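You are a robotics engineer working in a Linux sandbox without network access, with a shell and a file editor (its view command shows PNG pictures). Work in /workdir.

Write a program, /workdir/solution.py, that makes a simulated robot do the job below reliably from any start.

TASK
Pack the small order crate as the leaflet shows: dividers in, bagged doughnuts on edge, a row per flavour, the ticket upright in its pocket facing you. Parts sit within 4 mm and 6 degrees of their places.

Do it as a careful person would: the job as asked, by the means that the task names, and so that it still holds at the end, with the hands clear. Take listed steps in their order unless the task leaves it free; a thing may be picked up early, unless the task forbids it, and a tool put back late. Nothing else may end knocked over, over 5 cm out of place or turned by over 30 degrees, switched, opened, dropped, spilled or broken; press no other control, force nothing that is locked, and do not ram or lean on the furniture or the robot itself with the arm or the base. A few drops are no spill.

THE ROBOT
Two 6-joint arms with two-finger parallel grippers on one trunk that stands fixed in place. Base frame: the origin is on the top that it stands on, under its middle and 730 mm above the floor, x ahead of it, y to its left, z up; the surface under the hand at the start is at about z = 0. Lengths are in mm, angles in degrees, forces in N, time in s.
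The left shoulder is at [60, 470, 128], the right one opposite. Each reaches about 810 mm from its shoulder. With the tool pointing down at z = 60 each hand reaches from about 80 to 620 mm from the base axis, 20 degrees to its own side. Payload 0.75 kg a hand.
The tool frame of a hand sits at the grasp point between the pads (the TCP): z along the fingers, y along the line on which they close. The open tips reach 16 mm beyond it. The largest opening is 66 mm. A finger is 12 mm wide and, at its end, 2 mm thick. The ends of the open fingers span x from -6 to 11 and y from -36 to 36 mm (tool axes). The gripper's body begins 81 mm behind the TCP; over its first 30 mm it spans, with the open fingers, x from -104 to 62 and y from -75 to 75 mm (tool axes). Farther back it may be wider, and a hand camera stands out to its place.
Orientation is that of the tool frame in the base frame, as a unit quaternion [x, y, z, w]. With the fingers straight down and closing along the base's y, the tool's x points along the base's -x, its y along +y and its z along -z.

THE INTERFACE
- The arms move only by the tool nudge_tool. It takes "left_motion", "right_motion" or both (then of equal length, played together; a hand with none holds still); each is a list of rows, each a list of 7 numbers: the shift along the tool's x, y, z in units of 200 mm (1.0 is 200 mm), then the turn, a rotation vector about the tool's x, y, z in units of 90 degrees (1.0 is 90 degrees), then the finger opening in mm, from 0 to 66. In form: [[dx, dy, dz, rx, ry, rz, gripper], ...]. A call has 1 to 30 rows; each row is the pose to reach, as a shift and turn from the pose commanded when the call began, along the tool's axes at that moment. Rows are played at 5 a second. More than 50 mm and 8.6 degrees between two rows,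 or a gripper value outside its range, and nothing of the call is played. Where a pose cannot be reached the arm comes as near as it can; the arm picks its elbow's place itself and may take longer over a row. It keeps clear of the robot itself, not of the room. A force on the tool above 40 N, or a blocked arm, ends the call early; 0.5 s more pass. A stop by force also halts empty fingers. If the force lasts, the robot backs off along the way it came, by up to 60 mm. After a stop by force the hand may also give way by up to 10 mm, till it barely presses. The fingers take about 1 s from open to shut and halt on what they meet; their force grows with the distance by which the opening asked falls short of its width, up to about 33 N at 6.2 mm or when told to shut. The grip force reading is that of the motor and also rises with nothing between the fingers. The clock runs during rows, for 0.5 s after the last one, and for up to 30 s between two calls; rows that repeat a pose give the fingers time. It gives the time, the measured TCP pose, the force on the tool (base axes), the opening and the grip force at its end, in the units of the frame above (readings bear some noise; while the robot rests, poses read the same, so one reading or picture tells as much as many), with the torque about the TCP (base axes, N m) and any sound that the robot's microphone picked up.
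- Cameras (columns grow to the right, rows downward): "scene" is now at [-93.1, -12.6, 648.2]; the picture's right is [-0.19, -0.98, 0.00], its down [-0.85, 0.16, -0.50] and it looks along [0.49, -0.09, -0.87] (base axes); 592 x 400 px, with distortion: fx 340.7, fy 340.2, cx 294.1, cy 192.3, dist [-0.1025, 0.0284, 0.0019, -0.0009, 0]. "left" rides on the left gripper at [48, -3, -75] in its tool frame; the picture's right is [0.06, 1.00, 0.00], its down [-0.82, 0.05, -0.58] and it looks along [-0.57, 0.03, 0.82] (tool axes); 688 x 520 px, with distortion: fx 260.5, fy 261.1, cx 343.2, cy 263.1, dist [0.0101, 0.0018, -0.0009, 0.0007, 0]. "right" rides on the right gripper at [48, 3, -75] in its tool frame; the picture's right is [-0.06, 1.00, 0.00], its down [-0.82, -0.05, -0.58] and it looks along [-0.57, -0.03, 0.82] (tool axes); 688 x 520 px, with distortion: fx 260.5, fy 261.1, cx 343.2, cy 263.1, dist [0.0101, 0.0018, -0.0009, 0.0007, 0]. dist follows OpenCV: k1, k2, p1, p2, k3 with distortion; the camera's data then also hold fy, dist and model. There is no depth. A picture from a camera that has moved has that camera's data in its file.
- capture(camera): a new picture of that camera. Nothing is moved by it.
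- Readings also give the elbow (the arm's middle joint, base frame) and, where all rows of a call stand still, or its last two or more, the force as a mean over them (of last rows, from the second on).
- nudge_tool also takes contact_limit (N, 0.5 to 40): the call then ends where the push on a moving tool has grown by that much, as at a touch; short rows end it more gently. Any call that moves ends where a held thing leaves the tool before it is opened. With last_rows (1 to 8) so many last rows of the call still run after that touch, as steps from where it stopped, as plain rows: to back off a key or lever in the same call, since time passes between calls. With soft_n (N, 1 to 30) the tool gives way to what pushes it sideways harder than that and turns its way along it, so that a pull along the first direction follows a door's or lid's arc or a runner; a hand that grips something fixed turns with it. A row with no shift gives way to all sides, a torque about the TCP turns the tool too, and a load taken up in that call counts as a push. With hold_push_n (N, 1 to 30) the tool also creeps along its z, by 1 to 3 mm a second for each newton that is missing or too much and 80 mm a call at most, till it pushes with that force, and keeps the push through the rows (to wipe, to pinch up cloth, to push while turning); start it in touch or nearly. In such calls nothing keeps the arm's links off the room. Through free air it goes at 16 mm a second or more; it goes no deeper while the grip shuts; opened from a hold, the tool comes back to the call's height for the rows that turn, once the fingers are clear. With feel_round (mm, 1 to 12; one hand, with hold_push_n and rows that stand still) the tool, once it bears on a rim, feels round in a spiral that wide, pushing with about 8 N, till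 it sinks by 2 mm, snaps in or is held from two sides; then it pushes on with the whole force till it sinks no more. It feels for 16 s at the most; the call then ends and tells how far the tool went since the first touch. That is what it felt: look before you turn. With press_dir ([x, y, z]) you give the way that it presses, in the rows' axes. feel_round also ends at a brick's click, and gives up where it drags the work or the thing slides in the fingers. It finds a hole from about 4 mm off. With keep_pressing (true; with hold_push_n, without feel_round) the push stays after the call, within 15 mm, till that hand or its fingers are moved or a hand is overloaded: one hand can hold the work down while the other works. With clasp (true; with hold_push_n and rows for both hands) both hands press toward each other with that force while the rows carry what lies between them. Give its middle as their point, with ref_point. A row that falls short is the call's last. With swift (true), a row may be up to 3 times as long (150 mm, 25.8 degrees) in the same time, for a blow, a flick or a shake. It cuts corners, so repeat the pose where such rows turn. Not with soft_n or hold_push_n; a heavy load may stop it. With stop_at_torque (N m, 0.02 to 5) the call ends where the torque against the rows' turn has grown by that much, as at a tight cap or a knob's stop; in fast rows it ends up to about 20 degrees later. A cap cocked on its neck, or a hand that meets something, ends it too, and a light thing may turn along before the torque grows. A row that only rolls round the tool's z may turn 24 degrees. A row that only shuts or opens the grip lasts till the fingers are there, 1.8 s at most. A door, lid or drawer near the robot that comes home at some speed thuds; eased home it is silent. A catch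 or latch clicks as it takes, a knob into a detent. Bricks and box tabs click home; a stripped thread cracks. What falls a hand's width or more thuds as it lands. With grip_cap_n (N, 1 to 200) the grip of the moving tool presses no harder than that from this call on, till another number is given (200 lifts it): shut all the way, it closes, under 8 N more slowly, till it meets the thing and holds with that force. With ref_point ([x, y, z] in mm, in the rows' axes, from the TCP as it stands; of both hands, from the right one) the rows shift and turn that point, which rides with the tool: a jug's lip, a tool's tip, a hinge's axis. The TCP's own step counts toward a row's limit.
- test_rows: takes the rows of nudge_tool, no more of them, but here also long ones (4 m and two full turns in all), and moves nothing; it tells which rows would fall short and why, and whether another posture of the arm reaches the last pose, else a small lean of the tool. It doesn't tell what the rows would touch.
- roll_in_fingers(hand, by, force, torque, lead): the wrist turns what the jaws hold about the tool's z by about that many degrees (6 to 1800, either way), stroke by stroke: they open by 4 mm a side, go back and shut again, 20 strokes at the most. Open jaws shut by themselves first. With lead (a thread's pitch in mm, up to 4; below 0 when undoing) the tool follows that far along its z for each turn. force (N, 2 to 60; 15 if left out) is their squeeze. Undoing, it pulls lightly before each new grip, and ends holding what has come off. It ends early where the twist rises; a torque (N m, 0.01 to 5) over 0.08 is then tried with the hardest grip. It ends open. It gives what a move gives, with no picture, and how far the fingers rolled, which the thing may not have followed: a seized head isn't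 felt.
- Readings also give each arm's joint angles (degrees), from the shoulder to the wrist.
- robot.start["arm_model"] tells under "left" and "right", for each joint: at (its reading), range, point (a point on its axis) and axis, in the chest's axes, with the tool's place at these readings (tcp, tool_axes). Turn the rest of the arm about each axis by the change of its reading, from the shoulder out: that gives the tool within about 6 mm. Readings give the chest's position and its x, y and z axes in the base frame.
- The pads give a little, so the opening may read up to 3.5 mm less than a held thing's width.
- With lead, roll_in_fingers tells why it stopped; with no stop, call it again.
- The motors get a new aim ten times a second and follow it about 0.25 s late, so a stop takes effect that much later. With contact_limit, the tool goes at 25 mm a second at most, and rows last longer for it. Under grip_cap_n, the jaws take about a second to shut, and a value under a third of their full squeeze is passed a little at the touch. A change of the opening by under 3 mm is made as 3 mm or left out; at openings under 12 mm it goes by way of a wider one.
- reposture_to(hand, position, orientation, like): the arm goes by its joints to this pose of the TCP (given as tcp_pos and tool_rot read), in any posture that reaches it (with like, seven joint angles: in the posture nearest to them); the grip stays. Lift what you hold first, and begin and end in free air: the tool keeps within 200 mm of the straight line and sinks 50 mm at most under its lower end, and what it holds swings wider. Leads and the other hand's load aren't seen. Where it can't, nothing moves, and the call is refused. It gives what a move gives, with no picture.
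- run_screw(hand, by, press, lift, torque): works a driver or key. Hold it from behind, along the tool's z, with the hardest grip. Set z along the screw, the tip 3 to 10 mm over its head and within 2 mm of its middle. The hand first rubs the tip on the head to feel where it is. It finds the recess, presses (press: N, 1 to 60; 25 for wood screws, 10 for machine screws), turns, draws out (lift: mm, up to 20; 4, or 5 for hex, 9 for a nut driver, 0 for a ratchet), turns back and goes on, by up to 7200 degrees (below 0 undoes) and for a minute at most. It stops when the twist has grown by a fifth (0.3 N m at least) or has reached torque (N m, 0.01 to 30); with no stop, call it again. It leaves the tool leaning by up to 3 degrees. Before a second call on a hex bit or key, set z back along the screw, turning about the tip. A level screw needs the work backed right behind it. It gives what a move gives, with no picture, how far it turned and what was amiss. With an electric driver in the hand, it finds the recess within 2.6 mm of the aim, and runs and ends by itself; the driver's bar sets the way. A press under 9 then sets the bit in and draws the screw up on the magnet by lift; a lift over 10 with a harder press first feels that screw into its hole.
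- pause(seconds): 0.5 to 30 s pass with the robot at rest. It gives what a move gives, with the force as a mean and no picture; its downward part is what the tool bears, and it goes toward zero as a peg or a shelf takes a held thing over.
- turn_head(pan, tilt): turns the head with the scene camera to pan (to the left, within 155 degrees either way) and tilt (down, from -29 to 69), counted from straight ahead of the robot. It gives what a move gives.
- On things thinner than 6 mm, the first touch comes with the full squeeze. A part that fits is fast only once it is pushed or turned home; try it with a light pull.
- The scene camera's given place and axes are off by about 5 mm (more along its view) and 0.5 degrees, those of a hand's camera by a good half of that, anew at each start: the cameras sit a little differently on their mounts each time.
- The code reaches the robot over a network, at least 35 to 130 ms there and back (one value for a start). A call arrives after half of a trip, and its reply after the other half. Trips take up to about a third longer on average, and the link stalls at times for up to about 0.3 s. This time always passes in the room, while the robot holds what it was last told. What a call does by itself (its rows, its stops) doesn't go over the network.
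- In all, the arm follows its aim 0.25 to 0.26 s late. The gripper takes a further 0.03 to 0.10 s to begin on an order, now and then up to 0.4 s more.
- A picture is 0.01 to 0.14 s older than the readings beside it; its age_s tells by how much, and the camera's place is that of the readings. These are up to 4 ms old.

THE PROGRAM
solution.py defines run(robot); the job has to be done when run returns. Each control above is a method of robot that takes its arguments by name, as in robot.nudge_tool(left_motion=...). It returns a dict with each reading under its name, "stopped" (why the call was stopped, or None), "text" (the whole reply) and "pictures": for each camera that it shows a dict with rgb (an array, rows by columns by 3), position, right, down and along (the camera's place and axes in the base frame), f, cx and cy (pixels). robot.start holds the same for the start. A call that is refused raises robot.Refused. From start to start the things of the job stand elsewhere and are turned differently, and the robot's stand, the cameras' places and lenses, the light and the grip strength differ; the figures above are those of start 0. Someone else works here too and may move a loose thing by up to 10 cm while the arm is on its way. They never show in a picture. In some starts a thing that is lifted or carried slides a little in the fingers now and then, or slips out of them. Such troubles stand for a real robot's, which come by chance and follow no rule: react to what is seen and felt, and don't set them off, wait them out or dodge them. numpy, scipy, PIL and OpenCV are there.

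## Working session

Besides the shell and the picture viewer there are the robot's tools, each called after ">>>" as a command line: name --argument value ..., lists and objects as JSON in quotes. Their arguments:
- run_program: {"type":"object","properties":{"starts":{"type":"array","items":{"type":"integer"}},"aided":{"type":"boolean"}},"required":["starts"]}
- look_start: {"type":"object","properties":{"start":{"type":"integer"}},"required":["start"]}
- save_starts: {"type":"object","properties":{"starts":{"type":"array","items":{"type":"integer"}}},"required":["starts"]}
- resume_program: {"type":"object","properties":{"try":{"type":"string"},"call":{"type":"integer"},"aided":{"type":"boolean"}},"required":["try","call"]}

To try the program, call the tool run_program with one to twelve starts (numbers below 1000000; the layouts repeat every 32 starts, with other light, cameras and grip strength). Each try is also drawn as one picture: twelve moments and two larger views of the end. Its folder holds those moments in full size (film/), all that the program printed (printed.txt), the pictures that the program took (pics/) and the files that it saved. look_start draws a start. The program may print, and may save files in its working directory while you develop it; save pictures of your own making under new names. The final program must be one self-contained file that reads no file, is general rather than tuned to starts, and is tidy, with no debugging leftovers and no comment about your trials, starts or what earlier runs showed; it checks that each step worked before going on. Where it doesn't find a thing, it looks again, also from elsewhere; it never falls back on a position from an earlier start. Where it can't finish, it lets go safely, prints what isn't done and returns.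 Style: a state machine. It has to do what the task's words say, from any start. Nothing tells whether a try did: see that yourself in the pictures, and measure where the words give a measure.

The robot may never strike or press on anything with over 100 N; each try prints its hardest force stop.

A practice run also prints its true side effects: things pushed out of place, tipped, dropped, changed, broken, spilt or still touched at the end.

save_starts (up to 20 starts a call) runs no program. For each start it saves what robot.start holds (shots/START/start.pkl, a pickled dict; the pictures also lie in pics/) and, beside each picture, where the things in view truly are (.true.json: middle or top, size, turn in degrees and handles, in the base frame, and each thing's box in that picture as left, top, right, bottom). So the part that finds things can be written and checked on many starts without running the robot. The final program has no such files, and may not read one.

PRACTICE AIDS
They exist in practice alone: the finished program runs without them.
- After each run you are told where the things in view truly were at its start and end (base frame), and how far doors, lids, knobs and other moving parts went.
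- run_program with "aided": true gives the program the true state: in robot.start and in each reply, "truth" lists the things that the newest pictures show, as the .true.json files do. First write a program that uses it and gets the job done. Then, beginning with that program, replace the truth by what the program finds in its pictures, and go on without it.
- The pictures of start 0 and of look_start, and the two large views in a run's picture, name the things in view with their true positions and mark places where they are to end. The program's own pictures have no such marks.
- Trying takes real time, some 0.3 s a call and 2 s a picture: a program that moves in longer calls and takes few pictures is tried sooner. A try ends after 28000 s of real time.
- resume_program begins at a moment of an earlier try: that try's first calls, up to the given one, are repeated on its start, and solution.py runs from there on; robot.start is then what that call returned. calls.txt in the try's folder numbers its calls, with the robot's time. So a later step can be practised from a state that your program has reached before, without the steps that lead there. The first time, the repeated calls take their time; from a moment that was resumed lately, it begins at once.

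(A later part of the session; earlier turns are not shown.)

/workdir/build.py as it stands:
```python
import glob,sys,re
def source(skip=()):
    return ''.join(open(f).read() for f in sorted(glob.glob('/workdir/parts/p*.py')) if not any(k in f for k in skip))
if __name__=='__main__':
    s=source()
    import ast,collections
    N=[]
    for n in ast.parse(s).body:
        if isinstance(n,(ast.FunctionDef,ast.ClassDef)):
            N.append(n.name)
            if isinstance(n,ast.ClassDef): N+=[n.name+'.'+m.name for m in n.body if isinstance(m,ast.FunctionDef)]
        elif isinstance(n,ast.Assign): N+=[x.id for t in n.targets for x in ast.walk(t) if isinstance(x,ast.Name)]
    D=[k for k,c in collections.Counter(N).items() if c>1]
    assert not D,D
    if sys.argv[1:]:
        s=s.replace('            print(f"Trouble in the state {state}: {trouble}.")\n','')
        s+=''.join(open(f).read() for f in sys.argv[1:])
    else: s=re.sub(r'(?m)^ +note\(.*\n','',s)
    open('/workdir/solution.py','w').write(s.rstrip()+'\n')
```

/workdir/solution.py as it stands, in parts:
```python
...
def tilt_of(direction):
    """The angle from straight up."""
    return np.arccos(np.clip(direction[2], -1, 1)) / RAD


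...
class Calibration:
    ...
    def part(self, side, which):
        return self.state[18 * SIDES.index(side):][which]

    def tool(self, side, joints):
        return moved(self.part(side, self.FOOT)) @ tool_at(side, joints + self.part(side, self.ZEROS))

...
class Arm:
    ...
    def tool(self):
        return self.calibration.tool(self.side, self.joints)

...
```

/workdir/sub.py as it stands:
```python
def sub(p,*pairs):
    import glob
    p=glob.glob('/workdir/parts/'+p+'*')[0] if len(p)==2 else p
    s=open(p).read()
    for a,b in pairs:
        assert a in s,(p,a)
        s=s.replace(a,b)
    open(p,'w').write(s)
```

```bash
cd /workdir && cat parts/p6_plan.py
```

```text
# ---------------------------------------------------------------------------- the room

TALLEST, LOW = 280, 10


def cells_of(points):
    return np.clip(np.round((points[..., :2] - GRID[0, 0, :2]) / CELL).astype(int), 0, np.array(GRID.shape[:2]) - 1)


def footprint(body, pose):
    return filled(GRID.shape[:2], cells_of(apply(pose, body))[:, ::-1])


def column(x, y, radius, height):
    """A body and its pose."""
    ring = radius * np.array([(np.cos(angle), np.sin(angle), 0) for angle in np.arange(0, 360, 30) * RAD])
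    return np.r_[ring, ring + Z * height], shift(x, y)


ROBOT_FEET = [column(0, 0, 58, 15), column(0, 0, 30, 700),
              *(column(x, y, *size) for x, y, _ in SHOULDERS.values() for size in ((115, 25), (80, 175)))]


def clutter_of(views, bodies):
    """How high anything but these bodies can stand on each cell, going by its outline in the views.

    Only cells that were seen bare get 0. Wide things are taken to lean back, as leaflets do, and
    walls to stand just beyond the table, except behind the robot.
    """
    heights = np.full(GRID.shape[:2], TALLEST)
    for view in views:
        known = view["table"] > 0.5
        if view.camera == "scene":
            known |= grown(grown(view["robot"], -9), 9) > 0
            for corners in (apply(inv(view.pose) @ pose, body) for body, pose in bodies + ROBOT_FEET):
                if corners[:, 2].min() > 30:
                    known |= grown(filled(known.shape, view.pixels(corners)), 5) > 0
        view.maps["known"] = grown(known, -2).astype(np.float32)
        for height in range(0, TALLEST, LOW):
            unsure = heights > height
            clear = view.sample("known" if height else "table", view.project(GRID[unsure] + Z * height)) > 0.5
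            heights[unsure] = np.where(clear, height, heights[unsure])
    rows, columns = np.nonzero(grown(grown(heights == 0, -3), 3))
    table, room = np.zeros((2, *heights.shape), bool)
    table[rows.min() + 3:rows.max() - 2, columns.min() + 3:columns.max() - 2] = True
    room[:rows.max() + 5, max(columns.min() - 4, 0):columns.max() + 5] = True
    taken = grown(grown((heights > LOW) & table, -1), 1) > 0
    rank = np.arange(len(heights))[:, None]
    depth = (rank - np.maximum.accumulate(rank * ~taken, 0)) * CELL
    limit = np.where(grown(grown(taken, -10), 14), 30 + 1.5 * depth, 130) * taken
    bridged = cv2.morphologyEx(np.minimum(heights, np.maximum(limit, LOW)).astype(np.float32), cv2.MORPH_CLOSE, np.ones((1, 55)))
    return np.where(room, bridged * grown(grown(heights > 0, -1), 1), 1000)


class Room:
    """Tells how far balls, given as rows of x, y, z and radius, are from everything that stands about."""

    def __init__(self, clutter, bodies):
        heights = clutter.copy()
        for body, pose in bodies + ROBOT_FEET:
            heights = np.maximum(heights, footprint(body, pose) * apply(pose, body)[:, 2].max())
        self.heights = np.ceil(heights / LOW) * LOW
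        self.levels = np.unique(self.heights)
        self.distances = np.stack([signed_distance(self.heights >= level) for level in self.levels], -1)
        bare = GRID[self.heights == 0][:, :2]
        self.table = bare.min(0), bare.max(0)

    def inland(self, points):
        """How far points are from the table's edge."""
        return np.minimum(points[..., :2] - self.table[0], self.table[1] - points[..., :2]).min(-1)

    def clearance(self, balls):
        aside, above = self.distances[tuple(cells_of(balls).T)], balls[:, 2:3] - self.levels
        return (off_edge(aside, above).min(1) - balls[:, 3]).min()


def off_edge(aside, above):
    """The distance from a block, given how far a point is beside it and above it."""
    return np.where((aside > 0) & (above > 0), np.hypot(aside, above), np.maximum(aside, above))


def signed_distance(mask):
    outside, inside = (cv2.distanceTransform(part.astype(np.uint8), cv2.DIST_L2, 5) for part in (~mask, mask))
    return np.clip(np.where(mask, 0.5 - inside, outside - 0.5), -400, 400) * CELL


def finger_balls(opening):
    return np.array([(PINCH[0], side * (opening / 2 + radius), z, radius) for side in (-1, 1) for z, radius in ((13, 2), (0, 4.5), (-15, 8), (-30, 11))])


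GRIPPER_BALLS = np.array([*((x, y, -98, 19) for x in (-13, 16) for y in (-56, -20, 20, 56)),
                          (-85, 0, -102, 22), (-50, 0, -115, 22), (45, 0, -92, 18),
                          *((0, side * y, z, radius) for side in (-1, 1) for y, z, radius in ((48, -68, 16), (40, -42, 11))),
                          (0, 0, -145, 36), (0, 0, -200, 38)], float)
UPPER_ARM_BALLS = np.array([(0, 0, 150, 32), (0, -38, 300, 38), (0, 38, 300, 38)], float)


def balls_at(pose, balls):
    return np.c_[apply(pose, balls[:, :3]), balls[:, 3]]


def balls_of(side, joints, load):
    """The arm as balls; `load` holds more of them, in the tool's axes."""
    shoulder, elbow, wrist, tool = links(side, joints)
    forearm = np.c_[np.linspace(elbow[:3, 3], wrist[:3, 3], 6)[:-1], np.full(5, 32)]
    return np.r_[balls_at(shoulder, UPPER_ARM_BALLS), forearm, balls_at(tool, np.r_[GRIPPER_BALLS, load])]


def off_foot(side, balls):
    """How far balls are from the space round an arm's foot into which the robot lets no part of the gripper."""
    return (off_edge(norm(balls[:, :2] - SHOULDERS[side][:2], axis=1) - 115, balls[:, 2] - 80) - balls[:, 3]).min()


# ---------------------------------------------------------------------------- the job's parts and their places

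PINCH = np.array([5.0, 0, 13])      # where the pads press, in the tool's axes
TIPS = np.array([7.6, 0, 16.5])     # between the ends of the fingers
FACE = turn(0, -90) @ shift(z=DOUGHNUT[-1, 1])
SCOOP_ROLL = 20
SAME, HALF_TURN = np.eye(4), turn(2, 180)
CARRYING_HEIGHT = 103.0             # of a carried part's foot
SLACK = 3.0                         # how far a packed part may seem to be from its place
POCKET_FAR = -90                    # the crate's yaw when its pocket is on the far side
OPENINGS = {"scoop": 66, "drag": 20}
NO_LOAD = np.zeros((0, 4))

# A hold is a pose of the tool in a part's axes; a `square` one is exact enough for packing. `state` is the state that
# takes it, `held` the tool's pose once it has, and `rest` the way in which the part then stands when it is put down.
Hold = namedtuple("Hold", "tool square cost state held rest")
Kind = namedtuple("Kind", "name body pieces loose_look packed_look held_shape holds turns width opening force")


class Place:
    """Where a part belongs, in the crate's axes, the height at which it enters, and how far aside it shows best."""

    def __init__(self, name, kind, pose, mouth, aside=SAME):
        self.name, self.kind, self.pose, self.mouth, self.aside = name, kind, pose, mouth, aside


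def holds_at(pinch, leans, tilts=(0,), turns=(SAME, HALF_TURN), spins=(SAME,)):
    holds = []
    for side, spin, tilt, lean in product(turns, spins, tilts, leans):
        tool = side @ shift(*pinch) @ spin @ turn(0, tilt) @ turn(1, -lean) @ DOWN @ frame(-PINCH)
        holds.append(Hold(tool, tilt == 0, (lean / 35) ** 2 * (1 if lean > 0 else 2) + (tilt / 15) ** 2, "grasp", tool, SAME))
    return holds


def fallen_holds():
    """Holds on a doughnut that lies anyhow; each quarter turn that it still lacks when put down adds to the cost.

    The fingers cannot span one that lies flat or nearly so. It is scooped, best across its narrow
    edges: one fingertip starts over its far half, the other low in front of it.
    """
    holds = []
    for angle in (0, 90, -90, 180):
        ways = holds_at((0, 0, 14), range(-45, 46, 15), (0, -12, 12))
        for tipped, side, spin in product((0, 15, 30), (SAME, HALF_TURN), (SAME, HALF_TURN)):
            tips = side @ FACE @ shift(0, 14 - tipped / 8, 7) @ turn(0, SCOOP_ROLL + tipped) @ shift(y=-33) @ DOWN @ spin
            ways.append(Hold(tips @ frame(-TIPS), False, 3 + 6 * (abs(angle) == 90), "scoop", side @ DOWN @ spin @ shift(x=-TIPS[0]), SAME))
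        rest = turn(1, angle)
        holds += [Hold(rest.T @ way.tool, False, way.cost + abs(angle) / 15, way.state, rest.T @ way.held, rest) for way in ways]
    return holds


def drag_holds():
    """The fingertips over a face of a doughnut, or over an edge, from which it is likely to topple."""
    sides = [(side @ FACE, 3) for side in (SAME, HALF_TURN)] + [(turn(1, angle) @ shift(z=DOUGHNUT[-1, 2]), 18) for angle in (0, 90, -90, 180)]
    holds = []
    for (side, cost), spin, lean in product(sides, range(0, 360, 45), (0, 20, 35, 48)):
        tool = side @ shift(z=7) @ turn(2, spin) @ turn(1, -lean) @ DOWN @ frame(-TIPS)
        holds.append(Hold(tool, False, cost + lean / 25, "drag", tool, SAME))
    return holds


def far_side(hold):
    """Which way along the tool's y a scoop goes."""
    return -np.sign(hold.tool[1, 1] * hold.tool[1, 2])


def stroke_of(part, hold):
    """The way that a scoop goes; a doughnut that is already tipped needs less of it."""
    tipped = np.arcsin(abs(hold.tool[1, 1])) / RAD - SCOOP_ROLL
    return (32 - tipped / 2) * far_side(hold) * unit((part.pose @ hold.tool)[:3, 1] * (1, 1, 0))


def scooped(hold, width):
    """The tool's pose in a scooped doughnut, which is the more askew the wider the fingers stay."""
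    askew = np.interp(width, (41, 55, 58, 64), (0, 35, 35, 47)) * far_side(hold)
    return hold.held @ turn(0, askew) @ shift(z=12 * (abs(askew) < 8))


DOUGHNUT_HOLDS = holds_at((0, 0, 18), (0, 10, 20, 30, -12, -24), (0, -10, 10, -20, 20))
FALLEN_HOLDS, DRAG_HOLDS = fallen_holds(), drag_holds()
CRATE_HOLDS = [*holds_at((0, -95, 45), (0, 15, -15), turns=(SAME,), spins=(SAME, HALF_TURN)),
               *(hold._replace(cost=hold.cost + 3) for hold in holds_at((123.5, 0, 45), (0, 15, -15), spins=(turn(2, 90), turn(2, -90))))]
KINDS = {kind.name: kind for kind in (
    Kind("crate", box(125, 100, 0, 73), CRATE_PIECES, None, None, None, CRATE_HOLDS, (SAME,), 3, 22, 200),
    Kind("divider", DIVIDER, [DIVIDER], LOOKS["divider"], LOOKS["divider"], held_card_shape(DIVIDER, "blue"),
         holds_at((-47, 0, 24), (0, 10, 20, 30)), (SAME, HALF_TURN), 4, 22, 200),
    Kind("ticket", TICKET, [TICKET], LOOKS["ticket in block"], LOOKS["ticket"], held_card_shape(TICKET, "paper"),
         holds_at((-8, 0, 19), range(0, 60, 5)), (SAME,), 2, 22, 200),
    *(Kind(name, DOUGHNUT, DOUGHNUT_PIECES, LOOKS[name], LOOKS[name], LOOKS[name].shape,
           DOUGHNUT_HOLDS, (SAME, HALF_TURN), 41, 56, 4) for name in FLAVOURS))}

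# The leaflet's steps in order, each with its places in the crate's axes.
STEPS = [[Place(f"the {name} divider", KINDS["divider"], standing(x, 0, 41.3, 90), 69, shift(x=x / 2))
          for name, x in (("left", -SLOT_X), ("right", SLOT_X))],
         *([Place(f"the {name} {flavour} doughnut", KINDS[flavour], standing(x, y, 39.3, 0), 79)
            for name, y in (("near", -57), ("middle", 0), ("far", 57))] for flavour, x in zip(FLAVOURS, (-83, 0, 83))),
         [Place("the ticket", KINDS["ticket"], standing(0, 98.6, 79, 0), 73, shift(y=16))]]
PLACES = [place for step in STEPS for place in step]


class Part:
    """A thing that is yet to be put in its place."""

    def __init__(self, kind, pose):
        self.kind, self.pose = kind, pose

    @property
    def fallen(self):
        return self.kind.name in FLAVOURS and self.pose[2, 2] < 0.999

    @property
    def foot(self):
        """The height of a doughnut's lowest point."""
        return apply(self.pose, 1.07 * BUN)[:, 2].min()


def places_of(kind):
    return [place for place in PLACES if place.kind is kind]


def load_of(kind, tool):
    """A part as balls in the tool's axes, where `tool` is the tool's pose in the part's."""
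    low, high = kind.body.min(0), kind.body.max(0)
    radius = (high[2] - low[2]) / 2
    spans = [np.linspace(-half, half, int(half / radius) + 1 + (half > 0)) for half in np.maximum(high[:2] - 0.9 * radius, 0)]
    centres = apply(inv(tool), list(product(*spans, [low[2] + radius])))
    return np.c_[centres, np.full(len(centres), radius)]


def misfit(sights, kind, guess):
    """The pose of a packed part in its seat, from several sights of the seat; the ticket may have jammed aslant."""
    doubt, seeds = on_table(8, 12), [guess @ turn(2, angle) for angle in (0, -6, 6)]
    if kind.name == "ticket":
        doubt, seeds = spread(8, 4, 6, 2, 20, 4), seeds + [turn(1, angle) @ shift(z=min(abs(angle) / 2, 12)) for angle in range(-64, 65, 4)]
    return max((track(sights, kind.packed_look.shape, seed, SAME, inv(doubt), (7, 5, 3, 2, 2)) for seed in seeds), key=lambda f: f.score).pose


def off_seat(kind, miss):
    """Whether a part that misses its place by so much must be seated anew; a card is in its slots or well beside them."""
    if kind.name in FLAVOURS:
        return norm(miss[:2]) > SLACK or abs(miss[5]) > 4.2
    return abs(miss[1]) + abs(miss[5]) * RAD * kind.body[-1, 0] > 6 or miss[2] > SLACK or abs(miss[4]) > 5


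def rise_of(kind, pose):
    """How far a part must go up to be carried over the others."""
    return max(CARRYING_HEIGHT - pose[2, 3] - kind.body[:, 2].min() + 30 * (kind.name == "crate"), 45)


# ---------------------------------------------------------------------------- planning

# `goal` is where the part is put; without a `place`, that is a stop on the table.
Plan = namedtuple("Plan", "cost side part hold goal place")
NO_PLAN = Plan(np.inf, None, None, None, None, None)
RELAY_COST, HOPELESS = 3.0, 40.0
HOME = np.array([0.0, -20, 95, 0, 75, 0])


def cheapest(plans):
    return min(plans, key=lambda plan: plan.cost, default=NO_PLAN)


class Planner:
    """Weighs the ways to move a part by how near they come to things and to the joints' ends.

    `failures` lists the arm, the tool's pose and the added cost of each hold that has failed.
    """

    def __init__(self, calibration, room, failures):
        self.calibration, self.room, self.failures = calibration, room, failures

    def strain(self, side, joints, load=NO_LOAD):
        slack = np.minimum(joints - JOINT_LOW, JOINT_HIGH - joints)
        if slack.min() < 0:
            return np.inf
        clearance = self.room.clearance(balls_of(side, joints + self.calibration.part(side, Calibration.ZEROS), load))
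        return 2 * (ramp(slack, 14, 0) ** 2).sum() + (max(15 - clearance, 0) / 7) ** 2

    def strain_at(self, side, tool, load=NO_LOAD):
        return self.strain(side, self.calibration.joints(side, tool), load)

    def above(self, side, tool, rise, load=NO_LOAD):
        """The cost and the pose of the tool that much higher, tipped along the arm if that is easier."""
        high, best = shift(z=rise) @ tool, (np.inf, None)
        across = unit(np.cross(high[:3, 3] - SHOULDERS[side], Z))
        for tip in (0, 10, -10, 20, -20, 30):
            if best[0] > (tip / 20) ** 2:
                tipped = high @ moved(np.r_[0, 0, 0, tip * across @ high[:3, :3]])
                best = min(best, ((tip / 20) ** 2 + self.strain_at(side, tipped, load), tipped), key=lambda pair: pair[0])
        return best

    def on_table(self, side, kind, pose, grip):
        """The cost of taking a part up, or putting it down, outside the crate."""
        tool = pose @ grip
        cost = 0
        for height in (0, 50):
            cost = max(cost, self.strain_at(side, shift(z=height) @ tool))
            if cost > HOPELESS:
                return np.inf
        return cost + self.above(side, tool, rise_of(kind, pose), load_of(kind, grip))[0]

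    def in_crate(self, side, kind, pose, hold):
        tool = pose @ hold.tool
        cost = self.strain_at(side, shift(z=rise_of(kind, pose)) @ tool, load_of(kind, hold.tool))
        return cost if cost > HOPELESS else cost + self.strain_at(side, tool)

    def squeeze(self, tool, opening, floor):
        """The cost of what stands so far above a floor that it is in the fingers' way, or between them."""
        fingers = balls_at(tool, finger_balls(opening))
        span = np.linspace(fingers[0], fingers[len(fingers) // 2], 20) * (1, 1, 1, 0)
        fingers[:, 2], span[:, 2] = np.maximum(fingers[:, 2], floor + 16), np.maximum(span[:, 2], floor + 45)
        return (max(3 - self.room.clearance(fingers), 0) / 2) ** 2 + 25 * (self.room.clearance(span) < 0)

    def taking(self, side, part, hold):
        """A plan with no goal yet. A scoop needs room ahead, and close to the arm's foot it does not press well."""
        tool = part.pose @ hold.tool
        cost = hold.cost + sum(added for other, failed, added in self.failures
                               if other == side and (abs(tool - failed) < (0.14, 0.14, 0.14, 15)).all())
        if part.fallen or hold.state == "drag":
            steepness = tilt_of(-tool[:3, 2])
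            cost += (steepness / 40) ** 2 + self.squeeze(tool, OPENINGS.get(hold.state, 46), part.foot) if steepness < 55 else np.inf
        if hold.state == "scoop" and cost < HOPELESS:
            roll, stroke = np.arcsin(far_side(hold) * tool[2, 1]) / RAD, stroke_of(part, hold)
            ahead = part.pose[:3, 3] + 38 * unit(stroke) + 25 * Z
            cost += ((roll - SCOOP_ROLL) / 9) ** 2 + 3 * ramp(self.room.clearance(np.r_[ahead, 28][None]), 0, -25)
            cost += 8 * ramp(gap(part.pose, frame(SHOULDERS[side])), 230, 160) + 20 * ramp(self.room.inland(ahead), 45, 0)
            cost += self.on_table(side, part.kind, frame(stroke) @ part.pose, hold.tool) / 2 if cost < HOPELESS else 0
        if gap(tool, frame(SHOULDERS[side])) < 220 and cost < HOPELESS:
            read = tool_at(side, self.calibration.joints(side, tool))
            gripper = np.r_[GRIPPER_BALLS, finger_balls(OPENINGS.get(hold.state, part.kind.opening))]
            cost += HOPELESS * ramp(off_foot(side, balls_at(read, gripper)), 1, -12) ** 2
        return Plan(cost + self.on_table(side, part.kind, part.pose, hold.tool) if cost < HOPELESS else np.inf, side, part, hold, None, None)

    def takings(self, part, holds):
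        plans = (self.taking(side, part, hold) for side, hold in product(SIDES, holds))
        return [plan for plan in plans if plan.cost < HOPELESS]

    def square_takings(self, part):
        return self.takings(part, [hold for hold in part.kind.holds if hold.square])

    def packing(self, takings, place, crate):
        """The best of these takings carried on into a place."""
        goals = [crate @ place.pose @ side for side in place.kind.turns]
        return cheapest(plan._replace(cost=plan.cost + self.in_crate(plan.side, place.kind, goal, plan.hold), goal=goal, place=place)
                        for plan in takings for goal in goals)

    def setting_down(self, plan, pose):
        return cheapest(plan._replace(cost=plan.cost + self.on_table(plan.side, plan.part.kind, goal, plan.hold.held), goal=goal)
                        for goal in (pose @ side @ plan.hold.rest for side in plan.part.kind.turns))

    def onward(self, side, stop, place, crate):
        """The best next move of an arm with a doughnut at a stop."""
        if stop.fallen:
            return cheapest(self.taking(side, stop, hold) for hold in FALLEN_HOLDS if hold.state == "grasp")
        return self.packing([way for way in self.square_takings(stop) if way.side == side], place, crate)

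    def relay(self, takings, place, crate):
        """The best of these takings carried on to where an arm can take the part to its place."""
        firsts = [plan for side in SIDES for plan in sorted((plan for plan in takings if plan.side == side), key=lambda plan: plan.cost)[:2]]
        space = signed_distance(self.room.heights > 0)[::6, ::6].ravel()
        spots, plans = GRID[::6, ::6].reshape(-1, 3), []
        for first, second in product(firsts, SIDES):
            stretch = sum(((norm((spots - SHOULDERS[side])[:, :2], axis=1) - 380) / 150) ** 4 for side in (first.side, second))
            carried = norm(spots - first.part.pose[:3, 3], axis=1) / (1000 if first.hold.state == "grasp" else 200)
            risk = ramp(space, 90, 50) + 2 * ramp(self.room.inland(spots), 140, 50) + carried
            rank = np.where(space > 50, stretch + 3 * risk, np.inf)
            for k, yaw in product(np.argsort(rank)[:4], (0, 45, 90, 135)):
                plan = self.setting_down(first, standing(*spots[k, :2], 36, yaw)) if rank[k] < np.inf else NO_PLAN
                if plan.cost + risk[k] < cheapest(plans).cost:
                    plans.append(plan._replace(cost=plan.cost + risk[k] + self.onward(second, Part(place.kind, plan.goal), place, crate).cost))
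        return cheapest(plans)

    def clearing(self, part, crate):
        """The best way to put a standing doughnut somewhere else."""
        return self.relay(self.takings(part, DOUGHNUT_HOLDS), places_of(part.kind)[0], crate)

    def next_move(self, parts, places, crate):
        """The easiest move of the best pairing of parts and places."""
        takings = [self.square_takings(part) for part in parts]
        plans = [[self.packing(ways, place, crate) for place in places] for ways in takings]
        costs = np.array([[min(plan.cost, HOPELESS, 2 * RELAY_COST + cheapest(ways).cost) for plan in row]
                          for ways, row in zip(takings, plans)])
        i, j = min(zip(*linear_sum_assignment(costs)), key=lambda pair: plans[pair[0]][pair[1]].cost)
        if plans[i][j].cost > RELAY_COST and places[j].kind.name in FLAVOURS:
            relay = self.relay(self.takings(parts[i], DOUGHNUT_HOLDS), places[j], crate)
            if relay.cost + RELAY_COST < plans[i][j].cost:
                return relay
        return plans[i][j]

    def dragging(self, part, lifts):
        """The best way to slide a doughnut to where it can be taken, or else into easier reach, if that beats these takings."""
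        on_top = [hold for hold in DRAG_HOLDS if part.pose[2, :3] @ apply(hold.tool, TIPS) > 22]
        first, bound = cheapest(self.takings(part, on_top)), cheapest(lifts).cost
        space = signed_distance(self.room.heights > part.foot + LOW + 2)
        rim = apply(part.pose, list(product(np.linspace(-33, 33, 5), (-16, 16), np.linspace(-33, 33, 5))))
        least = np.clip(space[tuple(cells_of(rim).T)].min() - 2, 0, 4)
        holds = [hold for hold in (FALLEN_HOLDS if part.fallen else DOUGHNUT_HOLDS) if (part.pose @ hold.tool)[2, 2] < -0.9]
        plans = []
        for angle in range(0, 360 * (first.cost < min(bound, HOPELESS)), 30):
            for length in range(20, 150, 20):
                step = turn(2, angle) @ shift(x=length) @ turn(2, -angle)
                goal = step @ part.pose
                off_table = self.room.inland(goal[:3, 3]) < min(60, self.room.inland(part.pose[:3, 3]))
                if off_table or space[tuple(cells_of(apply(step, rim)).T)].min() < least:
                    break
                stretch = abs(gap(goal, frame(SHOULDERS[first.side])) - 380)
                onward = min(cheapest(self.takings(Part(part.kind, goal), holds)).cost, 18 + stretch / 25)
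                cost = first.cost + length / 60 + self.on_table(first.side, part.kind, goal, first.hold.tool) + onward
                plans.append(first._replace(cost=cost, goal=goal))
        return cheapest(plan for plan in plans if plan.cost < bound)

    def righting(self, part, crate):
        """The best next move toward standing a fallen doughnut up."""
        lifts = self.takings(part, FALLEN_HOLDS)
        drag = self.dragging(part, lifts)
        return drag if drag.side else self.relay(lifts, places_of(part.kind)[0], crate)

    def freeing(self, part):
        """The best way to get a standing doughnut out of a corner."""
        return self.dragging(part, self.takings(part, DOUGHNUT_HOLDS))

    def turning(self, crate, tickets):
        """The best way to put the crate on a bare spot with its pocket on the far side."""
        hidden = footprint(crate.kind.body, crate.pose) | footprint(crate.kind.body, shift(x=35) @ crate.pose)
        bare = self.room.heights <= LOW * grown(hidden, 3)
        spots = {}
        for yaw in (POCKET_FAR, POCKET_FAR - 7, POCKET_FAR + 7):
            outline_cells = footprint(crate.kind.body, standing(*GRID[30, 30], yaw))[:61, :61].astype(np.uint8)
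            space = cv2.erode(signed_distance(~bare), outline_cells)[::2, ::2]
            rank = 7 * ramp(space, 25, 0) ** 2 + (norm(GRID[::2, ::2] - (250, -40, 0), axis=-1) / 150) ** 2 + abs(yaw - POCKET_FAR) / 10
            spots.update({(*spot, yaw): cost for spot, cost in zip(GRID[::2, ::2][rank < 7], rank[rank < 7])})
        takings, plans = self.square_takings(crate), []
        ticket_ways = [way for ticket in tickets for way in self.square_takings(ticket)]
        for spot in sorted(spots, key=spots.get)[:45:3]:
            pose = standing(*spot)
            plan = cheapest(self.setting_down(way, pose) for way in takings)
            onward = min(self.packing(ticket_ways, PLACES[-1], pose).cost, 10)
            plans.append(plan._replace(cost=plan.cost + onward + spots[spot]))
        return cheapest(plans)

    def strains(self, side, postures, load=NO_LOAD):
        """The strains on the way through these postures."""
        stages = [np.linspace(a, b, int(abs(b - a).max() / 5) + 2)[1:] for a, b in zip(postures, postures[1:])]
        return np.array([self.strain(side, joints, load) for joints in np.concatenate(stages)])

    def cut_off(self, side, joints):
        """Whether the arm would meet something on its way to a posture."""
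        strains = self.strains(side, [HOME, *self.route(side, HOME, joints)])
        return strains.max() > strains[-1] + 5

    def easiest(self, side, choices):
        """Of pairs of a cost and a pose of the tool, the posture that is cheapest and has a clear way to it."""
        best = (np.inf, HOME)
        for cost, tool in sorted(choices, key=lambda pair: pair[0]):
            joints = self.calibration.joints(side, tool)
            if cost < best[0] and cost + self.strain(side, joints) < best[0]:
                best = min(best, (cost + self.strains(side, [HOME, joints]).max(), joints), key=lambda pair: pair[0])
        return best[1]

    def route(self, side, start, end, load=NO_LOAD):
        """The postures through which to go from one to another."""
        def detours(joints):
            lifted = self.calibration.joints(side, shift(z=60) @ self.calibration.tool(side, joints))
            tucked = [np.array([joints[0], *middle, joints[5]]) for middle in ((-10, 90, 0, 100), (12, 68, 0, 100))]
            return [[], [lifted], [tucked[0]], [tucked[1]], [lifted, tucked[0]], [np.r_[0, joints[1:]]], [HOME]]

        def cost(postures):
            return (0.02 + self.strains(side, [start, *postures], load)[:-1]).sum()

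        best = (cost([end]), [end])
        for first, last in product(detours(start), detours(end)):
            if best[0] > 1 + 0.004 * abs(end - start).max():
                best = min(best, (cost(first + last[::-1] + [end]), first + last[::-1] + [end]), key=lambda pair: pair[0])
        return best[1]
```

```bash
cd /workdir && sed -n 228,400p parts/p8_job.py
```

```text
            self.clutter = clutter_of(self.views, [])
        for side, waist, roll in product(SIDES * thoroughly, (0, 45, 90), (0, 160)):
            joints = np.r_[waist * -np.sign(SHOULDERS[side][1]), TUCKED, roll]
            if self.grip is None and self.planner().strain(side, joints) < 3:
                self.go(side, joints)
                self.views.append(self.look(side))

    def spot_crate(self):
        """Finds the crate anew in the views."""
        before = self.crate.pose
        for view in self.views:
            pose = find_crate(view)
            if pose is not None:
                flipped = before is not None and abs(wrap(yaw_of(pose) - yaw_of(before))) > 90
                self.calibration.set_crate(pose @ turn(2, 180 * flipped), 12, 1.5)
                if self.see_crate(view, 0.25) is not None:
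                    return
        raise Trouble("the crate is not in sight")

    def spot(self, count, apart, avoid, finder, *arguments):
        """The poses, `apart` from each other and from those to `avoid`, of what a finder finds in the views.

        The head's views come first; those of the hands only make up the count.
        """
        poses = []
        for from_head in (True, False):
            if from_head or len(poses) < count:
                fits = [found for view in self.views if (view.camera == "scene") == from_head for found in finder(view, *arguments)]
                poses += [found.pose for found in distinct(fits, apart) if all(gap(found.pose, other) > apart for other in poses + avoid)]
        return poses

    def spot_doughnuts(self, before, known):
        """Finds the doughnuts that stand where they stood `before`; one that seems new is only suspected."""
        new = []
        for flavour in FLAVOURS:
            for pose in self.spot(self.wanted(flavour), 35, known, find_doughnuts, flavour):
                same = [old for old in before if old.kind.name == flavour and gap(old.pose, pose) < 18]
                if same or not before or flavour == "blueberry":
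                    raised = any(covers(TRAY, tray, pose) for tray in self.trays)
                    self.parts += same[:1] or [Part(KINDS[flavour], upright(pose, 36 + TRAY[0, 2] * raised))]
                else:
                    new.append((flavour, pose[:3, 3]))
        self.suspect([(200 * (flavour not in self.missing()), spot) for flavour, spot in new])

    def suspect(self, leads):
        """Picks the spots to examine, from pairs of a doubt (mm) and a spot, and from whatever looks like a bun."""
        for view in self.views:
            mark_strays(view, self.doughnuts())
            leads += [(200 if view.camera == "scene" else 400, spot) for spot in blobs(view, "stray", 35, 400, 9000)
                      if self.clutter[tuple(cells_of(spot))] < 140]
        leads = [(doubt + min((norm((spot - trace)[:2]) for trace in self.traces), default=0), spot)
                 for doubt, spot in leads + [(370, trace) for trace in self.traces]]
        ranks = [Fit(frame(spot), None, -doubt - 600 * sum(norm((spot - other)[:2]) < 45 for other in self.cleared), 0) for doubt, spot in leads]
        self.suspects = [rank.pose[:3, 3] for rank in distinct(ranks, 45)[:5]]

    def map_table(self):
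        """Finds the loose things in the views, and how high the rest may be."""
        self.views = [self.calibration.correct(view) for view in self.views]
        before, self.parts = self.parts, [part for part in self.parts if part.fallen or self.over_crate(part.pose)]
        known = [part.pose for part in self.parts] + [self.crate.pose @ place.pose for place in self.packed]
        self.trays = self.spot(0, 160, [], find_trays, self.crate.pose)
        self.spot_doughnuts(before, known)
        count = self.lacking("divider")
        for pose in self.spot(1, 100, [self.crate.pose], find_dividers, count)[:1] if count else []:
            self.parts += [Part(KINDS["divider"], pose @ shift(y=offset)) for offset in divider_offsets(count)]
            if count == 2:
                self.holders["divider"] = DIVIDER_HOLDER, pose
        others = known + [part.pose for part in self.parts] + [pose for name, (_, pose) in self.holders.items() if name != "ticket"]
        for pose in self.spot(1, 42, others, find_tickets)[:1] if self.lacking("ticket") else []:
            self.parts.append(Part(KINDS["ticket"], pose @ turn(2, 180 * (yaw_of(pose) > 0))))
            self.holders["ticket"] = TICKET_BLOCK, pose
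        clutter = clutter_of(self.views, self.bodies())
        self.clutter = np.where(self.clutter > TALLEST, self.clutter, np.minimum(clutter, self.clutter)) if before else clutter
        note(self, "map", None, None)

    # ------------------------------------------------------------------ moving

    def go(self, side, joints):
        """Moves an arm through the open, once the other is out of its way."""
        for arm, end in [(other, HOME) for other in self.arms.values() if other.side != side] + [(self.arms[side], joints)]:
            if abs(arm.posture - end).max() > 0.5:
                arm.travel(self.planner().route(arm.side, arm.posture, end, self.load if arm.side == self.plan.side else NO_LOAD))

    def go_to(self, side, tool):
        self.go(side, self.calibration.joints(side, tool))

    def above(self, tool, rise):
        high = self.planner().above(self.plan.side, tool, rise, self.load)[1]
        if high is None:
            raise Trouble("the place is out of reach")
        return high

    def withdraw(self, rise, way=Z):
        """Goes straight out from between things, then on to the height for carrying."""
        start = frame(35 * way) @ self.calibration.tool(self.plan.side, self.arm.posture)
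        self.arm.glide(start, 5, free=False)
        high = self.planner().above(self.plan.side, start, rise - 35 * way[2], self.load)[1]
        self.arm.glide(shift(z=rise - 35 * way[2]) @ start if high is None else high, 12)

    def view_of(self, side, middle, distance, tilt, lean, roll):
        """Takes a view of a point with a hand that is, as far as it can be, tilted across its arm and leant along it.

        Close to the arm's foot the hand is turned round, to look back at the point from farther out.
        """
        way = middle - SHOULDERS[side]
        base = frame(middle) @ turn(2, np.arctan2(way[1], way[0]) / RAD)
        turns = [(0, turn(2, roll) @ shift(x=25)), *((4, turn(2, angle) @ shift(x=100)) for angle in (-150, -100, 100, 150))]
        poses = [(cost + ((leant - lean) / 30) ** 2 + 3 * (1 - share), base @ turn(0, tilt * share) @ turn(1, -leant) @ DOWN @ turned @ shift(z=-distance))
                 for cost, turned in turns for leant in range(-20, 65, 5) for share in (1, 0.5, 0)]
        self.go(side, self.planner().easiest(side, poses))
        return self.look(side)

    def view_crate(self, side, tilt=0, roll=0):
        return self.view_of(side, apply(self.crate.pose, 40 * Z), 190, tilt, 0, roll)

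    def nearest_first(self):
        return sorted(SIDES, key=lambda side: gap(frame(SHOULDERS[side]), self.crate.pose))

    # ------------------------------------------------------------------ the states

    def start(self):
        for arm in self.arms.values():
            arm.travel([np.r_[arm.goal[0], TUCKED, arm.goal[5]], HOME])
        return "survey"

    def survey(self):
        if self.clutter is not None:
            self.go(SIDES[0], HOME)
        self.look_around(thoroughly=self.troubles > 2)
        self.spot_crate()
        if not self.calibrated:
            self.clutter = clutter_of(self.views, self.bodies())
            return "calibrate"
        if self.grip is None:
            self.map_table()
        return "choose"

    def calibrate(self):
        """Each hand looks at its fingers and, from three sides, at the crate."""
        pocket = 0
        for side in self.nearest_first():
            sightings = 0
            for tilt, roll, opening in ((0, 0, 66), (14, 50, 41), (-14, -50, 54), (10, -25, 66), (-10, 25, 48)):
                if sightings < 3:
                    self.arms[side].opening = opening
                    view = self.view_crate(side, tilt, roll)
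                    self.see_fingers(view, self.arms[side].width)
                    self.views.append(view)
                    crate = self.see_crate(view, 0.55, 9)
                    if crate is not None:
                        sightings += 1
                        pocket += sum(sign * shown(view, "blue", crate, (0, sign * 101, 71), (30, 1.5, 1)) for sign in (1, -1))
            if sightings < 2:
                raise Trouble(f"the {side} camera does not make out the crate")
        note(self, "pocket", None, pocket)
        self.calibration.state[Calibration.CRATE][2] += 180 * (pocket < 0)
        self.crate.pose, self.calibrated = self.calibration.crate(), True
        self.map_table()
        return "choose"

    def choose(self):
        places, strays = self.open_places(), self.strays()
        self.plans += 1
        if places and self.plans > MOST_PLANS:
            return "give_up"
        if self.grip is not None:
            return self.choose_for_held()
        self.plan = NO_PLAN
        if self.suspects and self.missing():
            return "examine"
        if strays:
            plan = self.choose_in_crate(strays[0])
        elif not places or self.disturbed and self.packed:
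```

```bash
cd /workdir && cat parts/p7_arm.py && cat x_dev.py
```

```text
# ---------------------------------------------------------------------------- moving an arm

class Trouble(Exception):
    """A step did not go as it should."""


class Stopped(Trouble):
    """A move ended early."""


class Slipped(Stopped):
    """A move ended because the held thing left the fingers."""


class Arm:
    """Moves one arm through joint angles, with commands that lead by what the soft joints lag."""
    ROW = np.array([200.0, 200, 200, 90, 90, 90])

    def __init__(self, robot, side, calibration):
        self.robot, self.side, self.calibration = robot, side, calibration
        self.reply, self.command, self.guessing = robot.start, None, False
        self.opening = float(np.clip(self.width, 0, 66))
        self.goal = self.joints
        self.heading = np.zeros(6, int)
        self.farthest = self.goal
        self.trim = np.zeros((3, 6))

    @property
    def joints(self):
        return joints_at(self.side, reading_of(self.reply, self.side))

    @property
    def tool(self):
        return self.calibration.tool(self.side, self.joints)

    @property
    def width(self):
        return self.reply[f"{self.side}_grip_width"]

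    @property
    def posture(self):
        """The joint angles from which the next move starts."""
        return self.joints if self.command is None else self.goal

    def lag(self, joints, heading):
        """How far the joints come to rest from their command, by the way in which they last moved."""
        shoulder, *others = links(self.side, joints)
        radii = [(link[:2, 3] - shoulder[:2, 3]) @ (shoulder[1, 1], -shoulder[0, 1]) for link in others]
        lever = np.dot(radii, (0.5, 0.6, 0.4)) / 500
        up = np.array([-0.17, -0.8 + 0.95 * lever, -0.05, -0.22, -0.2, -0.27]) + self.trim[1]
        down = np.array([0.22, 0.65 + 1.6 * lever, 0.85, 0.22, 0.35, 0.27]) + self.trim[-1]
        return (up + down) / 2 + heading * (up - down) / 2

    def take_command(self):
        """Makes the commanded pose known, which it is not at first or after a stop; close to the robot it is guessed."""
        self.goal = self.farthest = self.joints
        self.heading[:] = 0
        self.command = tool_at(self.side, self.goal - self.lag(self.goal, 0))
        try:
            self.reply = self.robot.reposture_to(hand=self.side, position=self.command[:3, 3].tolist(),
                                                 orientation=Rotation.from_matrix(self.command[:3, :3]).as_quat().tolist(),
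                                                 like=list(self.reply[f"{self.side}_joint angles"]))
            self.guessing = False
        except self.robot.Refused:
            self.command, self.guessing = tool_at(self.side, self.goal), True

    def rows(self, poses):
        return [[*(between(self.command, pose) / self.ROW).tolist(), self.opening] for pose in poses]

    def send(self, poses, **options):
        """Plays commanded poses, in as many rows and calls as they need."""
        steps = []
        for start, end in zip([self.command] + poses, poses):
            change = between(start, end)
            count = int(max(norm(change[:3]) / 48, norm(change[3:]) / 8.3)) + 1
            steps += [start @ moved(change * (k + 1) / count) for k in range(count)]
        for first in range(0, len(steps), 30):
            batch = steps[first:first + 30]
            rows, self.command = self.rows(batch), None
            self.play(rows, **options)
            self.command = batch[-1]

    def play(self, rows, **options):
        self.reply = self.robot.nudge_tool(**{f"{self.side}_motion": rows}, **options)
        reasons = [f"{key}: {value}" for key, value in self.reply.items() if value and (key == "stopped" or "reach" in key or "short" in key)]
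        if reasons:
            text = f"the {self.side} arm was stopped ({'; '.join(reasons)})"
            raise Slipped(text) if "held thing" in text else Stopped(text)

    def lead(self, path):
        """The commanded poses for these joint angles, and how far each joint runs one way at their end."""
        if self.command is None:
            self.take_command()
        poses, runs = [], np.zeros(6)
        for joints in np.clip(path, JOINT_LOW, JOINT_HIGH):
            onward = (joints - self.farthest) * self.heading > 0
            turning = ~onward & (abs(joints - self.farthest) > 0.06)
            self.heading = np.where(turning, np.sign(joints - self.farthest), self.heading).astype(int)
            self.farthest = np.where(onward | turning, joints, self.farthest)
            runs = np.where(turning, 0, runs) + abs(joints - self.goal)
            self.goal = joints
            poses.append(tool_at(self.side, joints - self.lag(joints, self.heading * (runs > 0.06))))
        return poses, runs

    def follow(self, path, free=True, **options):
        """Goes through these joint angles; in `free` air the miss at the end corrects the lag."""
        poses, runs = self.lead(path)
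        self.send(poses, **options)
        if free:
            self.trim[self.heading, np.arange(6)] += 0.3 * np.clip(self.joints - self.goal, -0.5, 0.5) * (runs > 0.5)

    def travel(self, postures, pace=1.0):
        """Goes through postures with a soft start and end."""
        if self.command is None or self.guessing:
            self.take_command()
        postures = np.array([self.goal, *postures])
        lengths = np.r_[0, np.cumsum([np.linalg.norm((b - a) / [3.5, 4, 5, 8, 6, 7]) + 1e-6 for a, b in zip(postures, postures[1:])])]
        count = int(lengths[-1] / pace) + 5
        speeds = np.minimum(1, np.minimum(np.arange(1, count + 1) / 3, (np.arange(count, 0, -1) / 4) ** 2))
        marks = np.cumsum(speeds) / speeds.sum() * lengths[-1]
        self.follow(np.array([np.interp(marks, lengths, angles) for angles in postures.T]).T)

    def glide(self, tool, pace=6.0, **options):
        """Goes in a straight line, `pace` mm to the row."""
        if self.command is None:
            self.take_command()
        start = self.calibration.tool(self.side, self.goal)
        change = between(start, tool)
        count = int(max(norm(change[:3]), 4 * norm(change[3:])) / pace) + 1
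        shares = np.r_[np.arange(1, count), count - 0.35, count] / count
        self.follow([self.calibration.joints(self.side, start @ moved(change * share)) for share in shares], **options)

    def settle(self, tool, rise=14.0):
        """Comes down onto a pose with every joint moving as it will in going on down."""
        goal = self.calibration.joints(self.side, tool)
        down = goal - self.calibration.joints(self.side, shift(z=rise) @ tool)
        way = np.where(down < -0.05, -1, 1) * np.maximum(abs(down), 0.7)
        self.travel([goal - way], 0.5)
        self.follow([goal - way * share for share in (0.75, 0.5, 0.25, 0.08, 0)])

    def lower(self, tool, slack):
        """Goes down to a pose, pressing lightly if need be; tells whether it came within `slack` of it."""
        for press in (1, 5, 9):
            try:
                self.glide(shift(z=-press) @ tool, 4, free=False, contact_limit=12)
            except Stopped as stop:
                if isinstance(stop, Slipped):
                    return False
            if self.tool[2, 3] - tool[2, 3] < slack:
                return True
        return False

    def stroke(self, way, push, narrowing=0):
        """Presses down on what is under the fingers and goes this way along the table; half way, the fingers narrow."""
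        start, still = self.calibration.tool(self.side, self.goal), self.rows([self.command] * 8)
        shares = np.r_[np.zeros(6), np.linspace(0, 0.5, 9), np.linspace(0.5, 1, 9), np.ones(6)]
        poses = self.lead([self.calibration.joints(self.side, frame(way * share) @ start) for share in shares])[0]
        rows = self.rows(poses[:15])
        self.opening -= narrowing
        rows, down, self.command = rows + self.rows(poses[15:]), -self.command[2, :3], None
        with suppress(Stopped):
            for batch in (still, rows):
                self.play(batch, hold_push_n=push, press_dir=down.tolist(), grip_cap_n=6)

    def allows(self, tools):
        """Whether the robot itself would go through these poses."""
        commands = [tool_at(self.side, joints - self.lag(joints, 0)) for joints in (self.calibration.joints(self.side, tool) for tool in tools)]
        reply = self.robot.test_rows(**{f"{self.side}_motion": self.rows(commands)})
        return not any("short" in key for key in reply)

    def rest(self):
        """Stops pushing on whatever the hand touches."""
        if self.command is None:
            self.take_command()
        self.goal = self.farthest = self.joints
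        self.heading[:] = 0
        self.follow([self.goal], free=False)

    def pause(self, seconds):
        self.reply = self.robot.pause(seconds=seconds)

    def grip(self, opening, force=200):
        if self.command is None:
            self.take_command()
        self.opening = float(opening)
        self.send([self.command] * 2, grip_cap_n=force)
        return self.width


# ---- development harness: logs against the truth when it is there
import pickle, time, traceback
np.set_printoptions(precision=1, suppress=True, linewidth=200)
LOG = []
class Spy:
    def __init__(s, robot): s._r, s.start, s.Refused, s.n, s.pics, s.truth, s.t = robot, robot.start, robot.Refused, 0, 0, robot.start.get("truth"), 0
    def __getattr__(s, name):
        def call(**kw):
            r = getattr(s._r, name)(**kw); s.n += 1
            s.truth = r.get("truth", s.truth); s.t = r.get("time_s", s.t)
            odd = {k: v for k, v in r.items() if v and k not in s.start and k not in ("truth", "pictures", "text") and "allow a turn" not in k and "mean force" not in k and "so far" not in k}
            if odd: say("  reply", name, odd)
            LOG.append(("call", s.n, name, {k: v for k, v in kw.items() if "motion" not in k}, {k: v for k, v in r.items() if k not in ("pictures", "text")}))
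            return r
        return call
LINES = []
def say(*a): LINES.append(" ".join(str(x) for x in a))
def true_pose(t):
    n = t["name"]
    if "order crate" in n: return standing(*t["centre"][:2], 0, t["yaw"]) @ shift(y=-3.5)
    return standing(*t["centre"], t["yaw"] + 90 * n.endswith("divider"))
def versus(job, name, pose):
    T = [t for t in job.robot.truth or [] if name + " doughnut" in t["name"] or t["name"].endswith(name)]
    if not T: return ""
    t = min(T, key=lambda t: norm(true_pose(t)[:3, 3] - pose[:3, 3])); P = true_pose(t)
    if abs(wrap(yaw_of(P) - yaw_of(pose))) > 90: P = P @ HALF_TURN
    return "true-err %s tilt %s" % (between(P, pose)[[0, 1, 2, 5]], t["tilt"])
def rel(job, name, pose, crate):
    T = [t for t in job.robot.truth or [] if "order crate" in t["name"]]
    return versus(job, name, true_pose(T[0]) @ (HALF_TURN if abs(wrap(T[0]["yaw"] - yaw_of(crate))) > 90 else SAME) @ inv(crate) @ pose) if T else ""
def lying(job, name, pose):
    T = [t for t in job.robot.truth or [] if name + " doughnut" in t["name"]]
    if not T: return ""
    t = min(T, key=lambda t: norm(t["centre"] - pose[:3, 3])); return "TRUE %s tilt %s yaw %s" % (np.array(t["centre"]), t["tilt"], t["yaw"])
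def note(job, what, view, value, guess=None, *more):
    tag = "[%d] %s" % (job.robot.n, what)
    if view is not None: LOG.append((what, job.robot.n, view.camera, view.pose, view.doubt, value and tuple(value), guess, more[0].kind.name if what == "check" else job.plan.part and job.plan.part.kind.name))
    if what == "fingers": say(tag, "%.2f" % value.share)
    elif what == "crate": say(tag, view.camera, "%.2f" % value.share, between(guess, value.pose))
    elif what == "part": say(tag, "%.2f" % value.share, "score %.2f" % value.score, between(guess, value.pose), versus(job, job.plan.part.kind.name, value.pose))
    elif what == "held": say(tag, "%.2f" % value.share, between(guess, value.pose)[[0, 2, 4]], "slid %+.1f" % (more[1].score - more[0].score), between(guess, more[1].pose)[[0, 2, 4]], rel(job, job.plan.part.kind.name, job.arm.tool @ inv(job.grip), job.crate.pose))
    elif what == "check": say(tag, more[0].name, "%.2f score %.2f" % (value.share, value.score), between(guess, value.pose)[[0, 1, 5]], rel(job, more[0].kind.name, guess, job.crate.pose))
    elif what == "plan":
        if value.side: T = value.hold.tool; say(tag, value.part.kind.name, value.part.pose[:2, 3], value.side, "lean %.0f" % np.degrees(np.arctan2(-T[2, 0], -T[2, 2])), value.hold.square, value.hold.state, "rest %d" % value.hold.rest[2, 2], "cost %.1f" % value.cost, value.place.name if value.place else value.goal[:2, 3], versus(job, value.part.kind.name, value.part.pose))
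    elif what in ("entered", "seated"): say(tag, value, change_of(inv(job.seat) @ job.arm.tool @ inv(job.grip)), "w", job.arm.width)
    elif what == "reference": pass
    elif what == "examine":
        views, flavour, near, known, f = value
        LOG.append(("examine", job.robot.n, [(v.pose, v.doubt) for v in views], flavour, near, known, tuple(f)))
        say(tag, flavour, near[:2], "score %.2f share %.2f" % (f.score, f.share), f.pose is not None and (f.pose[:3, 3], f.pose[2, :3] * 100, lying(job, flavour, f.pose)))
    elif what == "scoop": say(tag, value)
    elif what == "map": say(tag, "suspects", [s[:2] for s in job.suspects], "trays", [t[:2, 3] for t in job.trays], *("\n      %s %s %s" % (p.kind.name, p.pose[:2, 3], versus(job, p.kind.name, p.pose)) for p in job.parts))
    elif what == "carried": say(tag, versus(job, job.plan.part.kind.name, job.arm.tool @ inv(job.grip)))
    elif what == "TROUBLE":
        say(tag, value); print(tag, value[:100]); job.total = getattr(job, "total", 0) + 1
        if job.total > 24 or job.troubles > 5: raise SystemError("dev limit")
    else: say(tag, value)
def verdict(truth):
    C = [true_pose(t) for t in truth if "order crate" in t["name"]]
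    if not C: return "no crate"
    out = []
    for place in PLACES:
        T = [t for t in truth if place.kind.name + " doughnut" in t["name"] or t["name"].endswith(place.kind.name)]
        if not T: out.append("-"); continue
        t = min(T, key=lambda t: gap(true_pose(t), C[0] @ place.pose)); d = inv(C[0] @ place.pose) @ true_pose(t)
        out.append("%.1f/%.0f" % (norm(d[:3, 3]), max(abs(wrap(yaw_of(d), 360 if place.kind.name == "ticket" else 180)), t["tilt"])))
    return " ".join(out)
_run = run
def run(robot):
    t0 = time.process_time(); spy = Spy(robot)
    try: _run(spy)
    except Exception: say(traceback.format_exc()[-700:]); print(traceback.format_exc()[-(40 if "dev limit" in traceback.format_exc() else 400):])
    open("notes.txt", "w").write("\n".join(LINES) + "\n"); pickle.dump(LOG, open("log.pkl", "wb"))
    if spy.truth: print(verdict(spy.truth))
    print("cpu %.0f" % (time.process_time() - t0))
```

```bash
cd /workdir && cp -r parts parts_v7 && python - <<'E'
from sub import sub
sub('p6',('''            steepness = tilt_of(-tool[:3, 2])
''','''            steepness = tilt_of(-tool[:3, 2])
            cost += 15 * (hold.state == "drag" and part.foot > 50)
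'''),('''"""A plan with no goal yet. A scoop needs room ahead, and close to the arm's foot it does not press well."""''',
'''"""A plan with no goal yet.

        A scoop needs room ahead, and close to the arm's foot it does not press well. A drag may upset what lies below.
        """'''))
E
python build.py x_dev.py && python -c "import ast;ast.parse(open('solution.py').read())" && grep -n "dev limit" solution.py | head -2
```

```text
2276:        if job.total > 24 or job.troubles > 5: raise SystemError("dev limit")
2292:    except Exception: say(traceback.format_exc()[-700:]); print(traceback.format_exc()[-(40 if "dev limit" in traceback.format_exc() else 400):])
```

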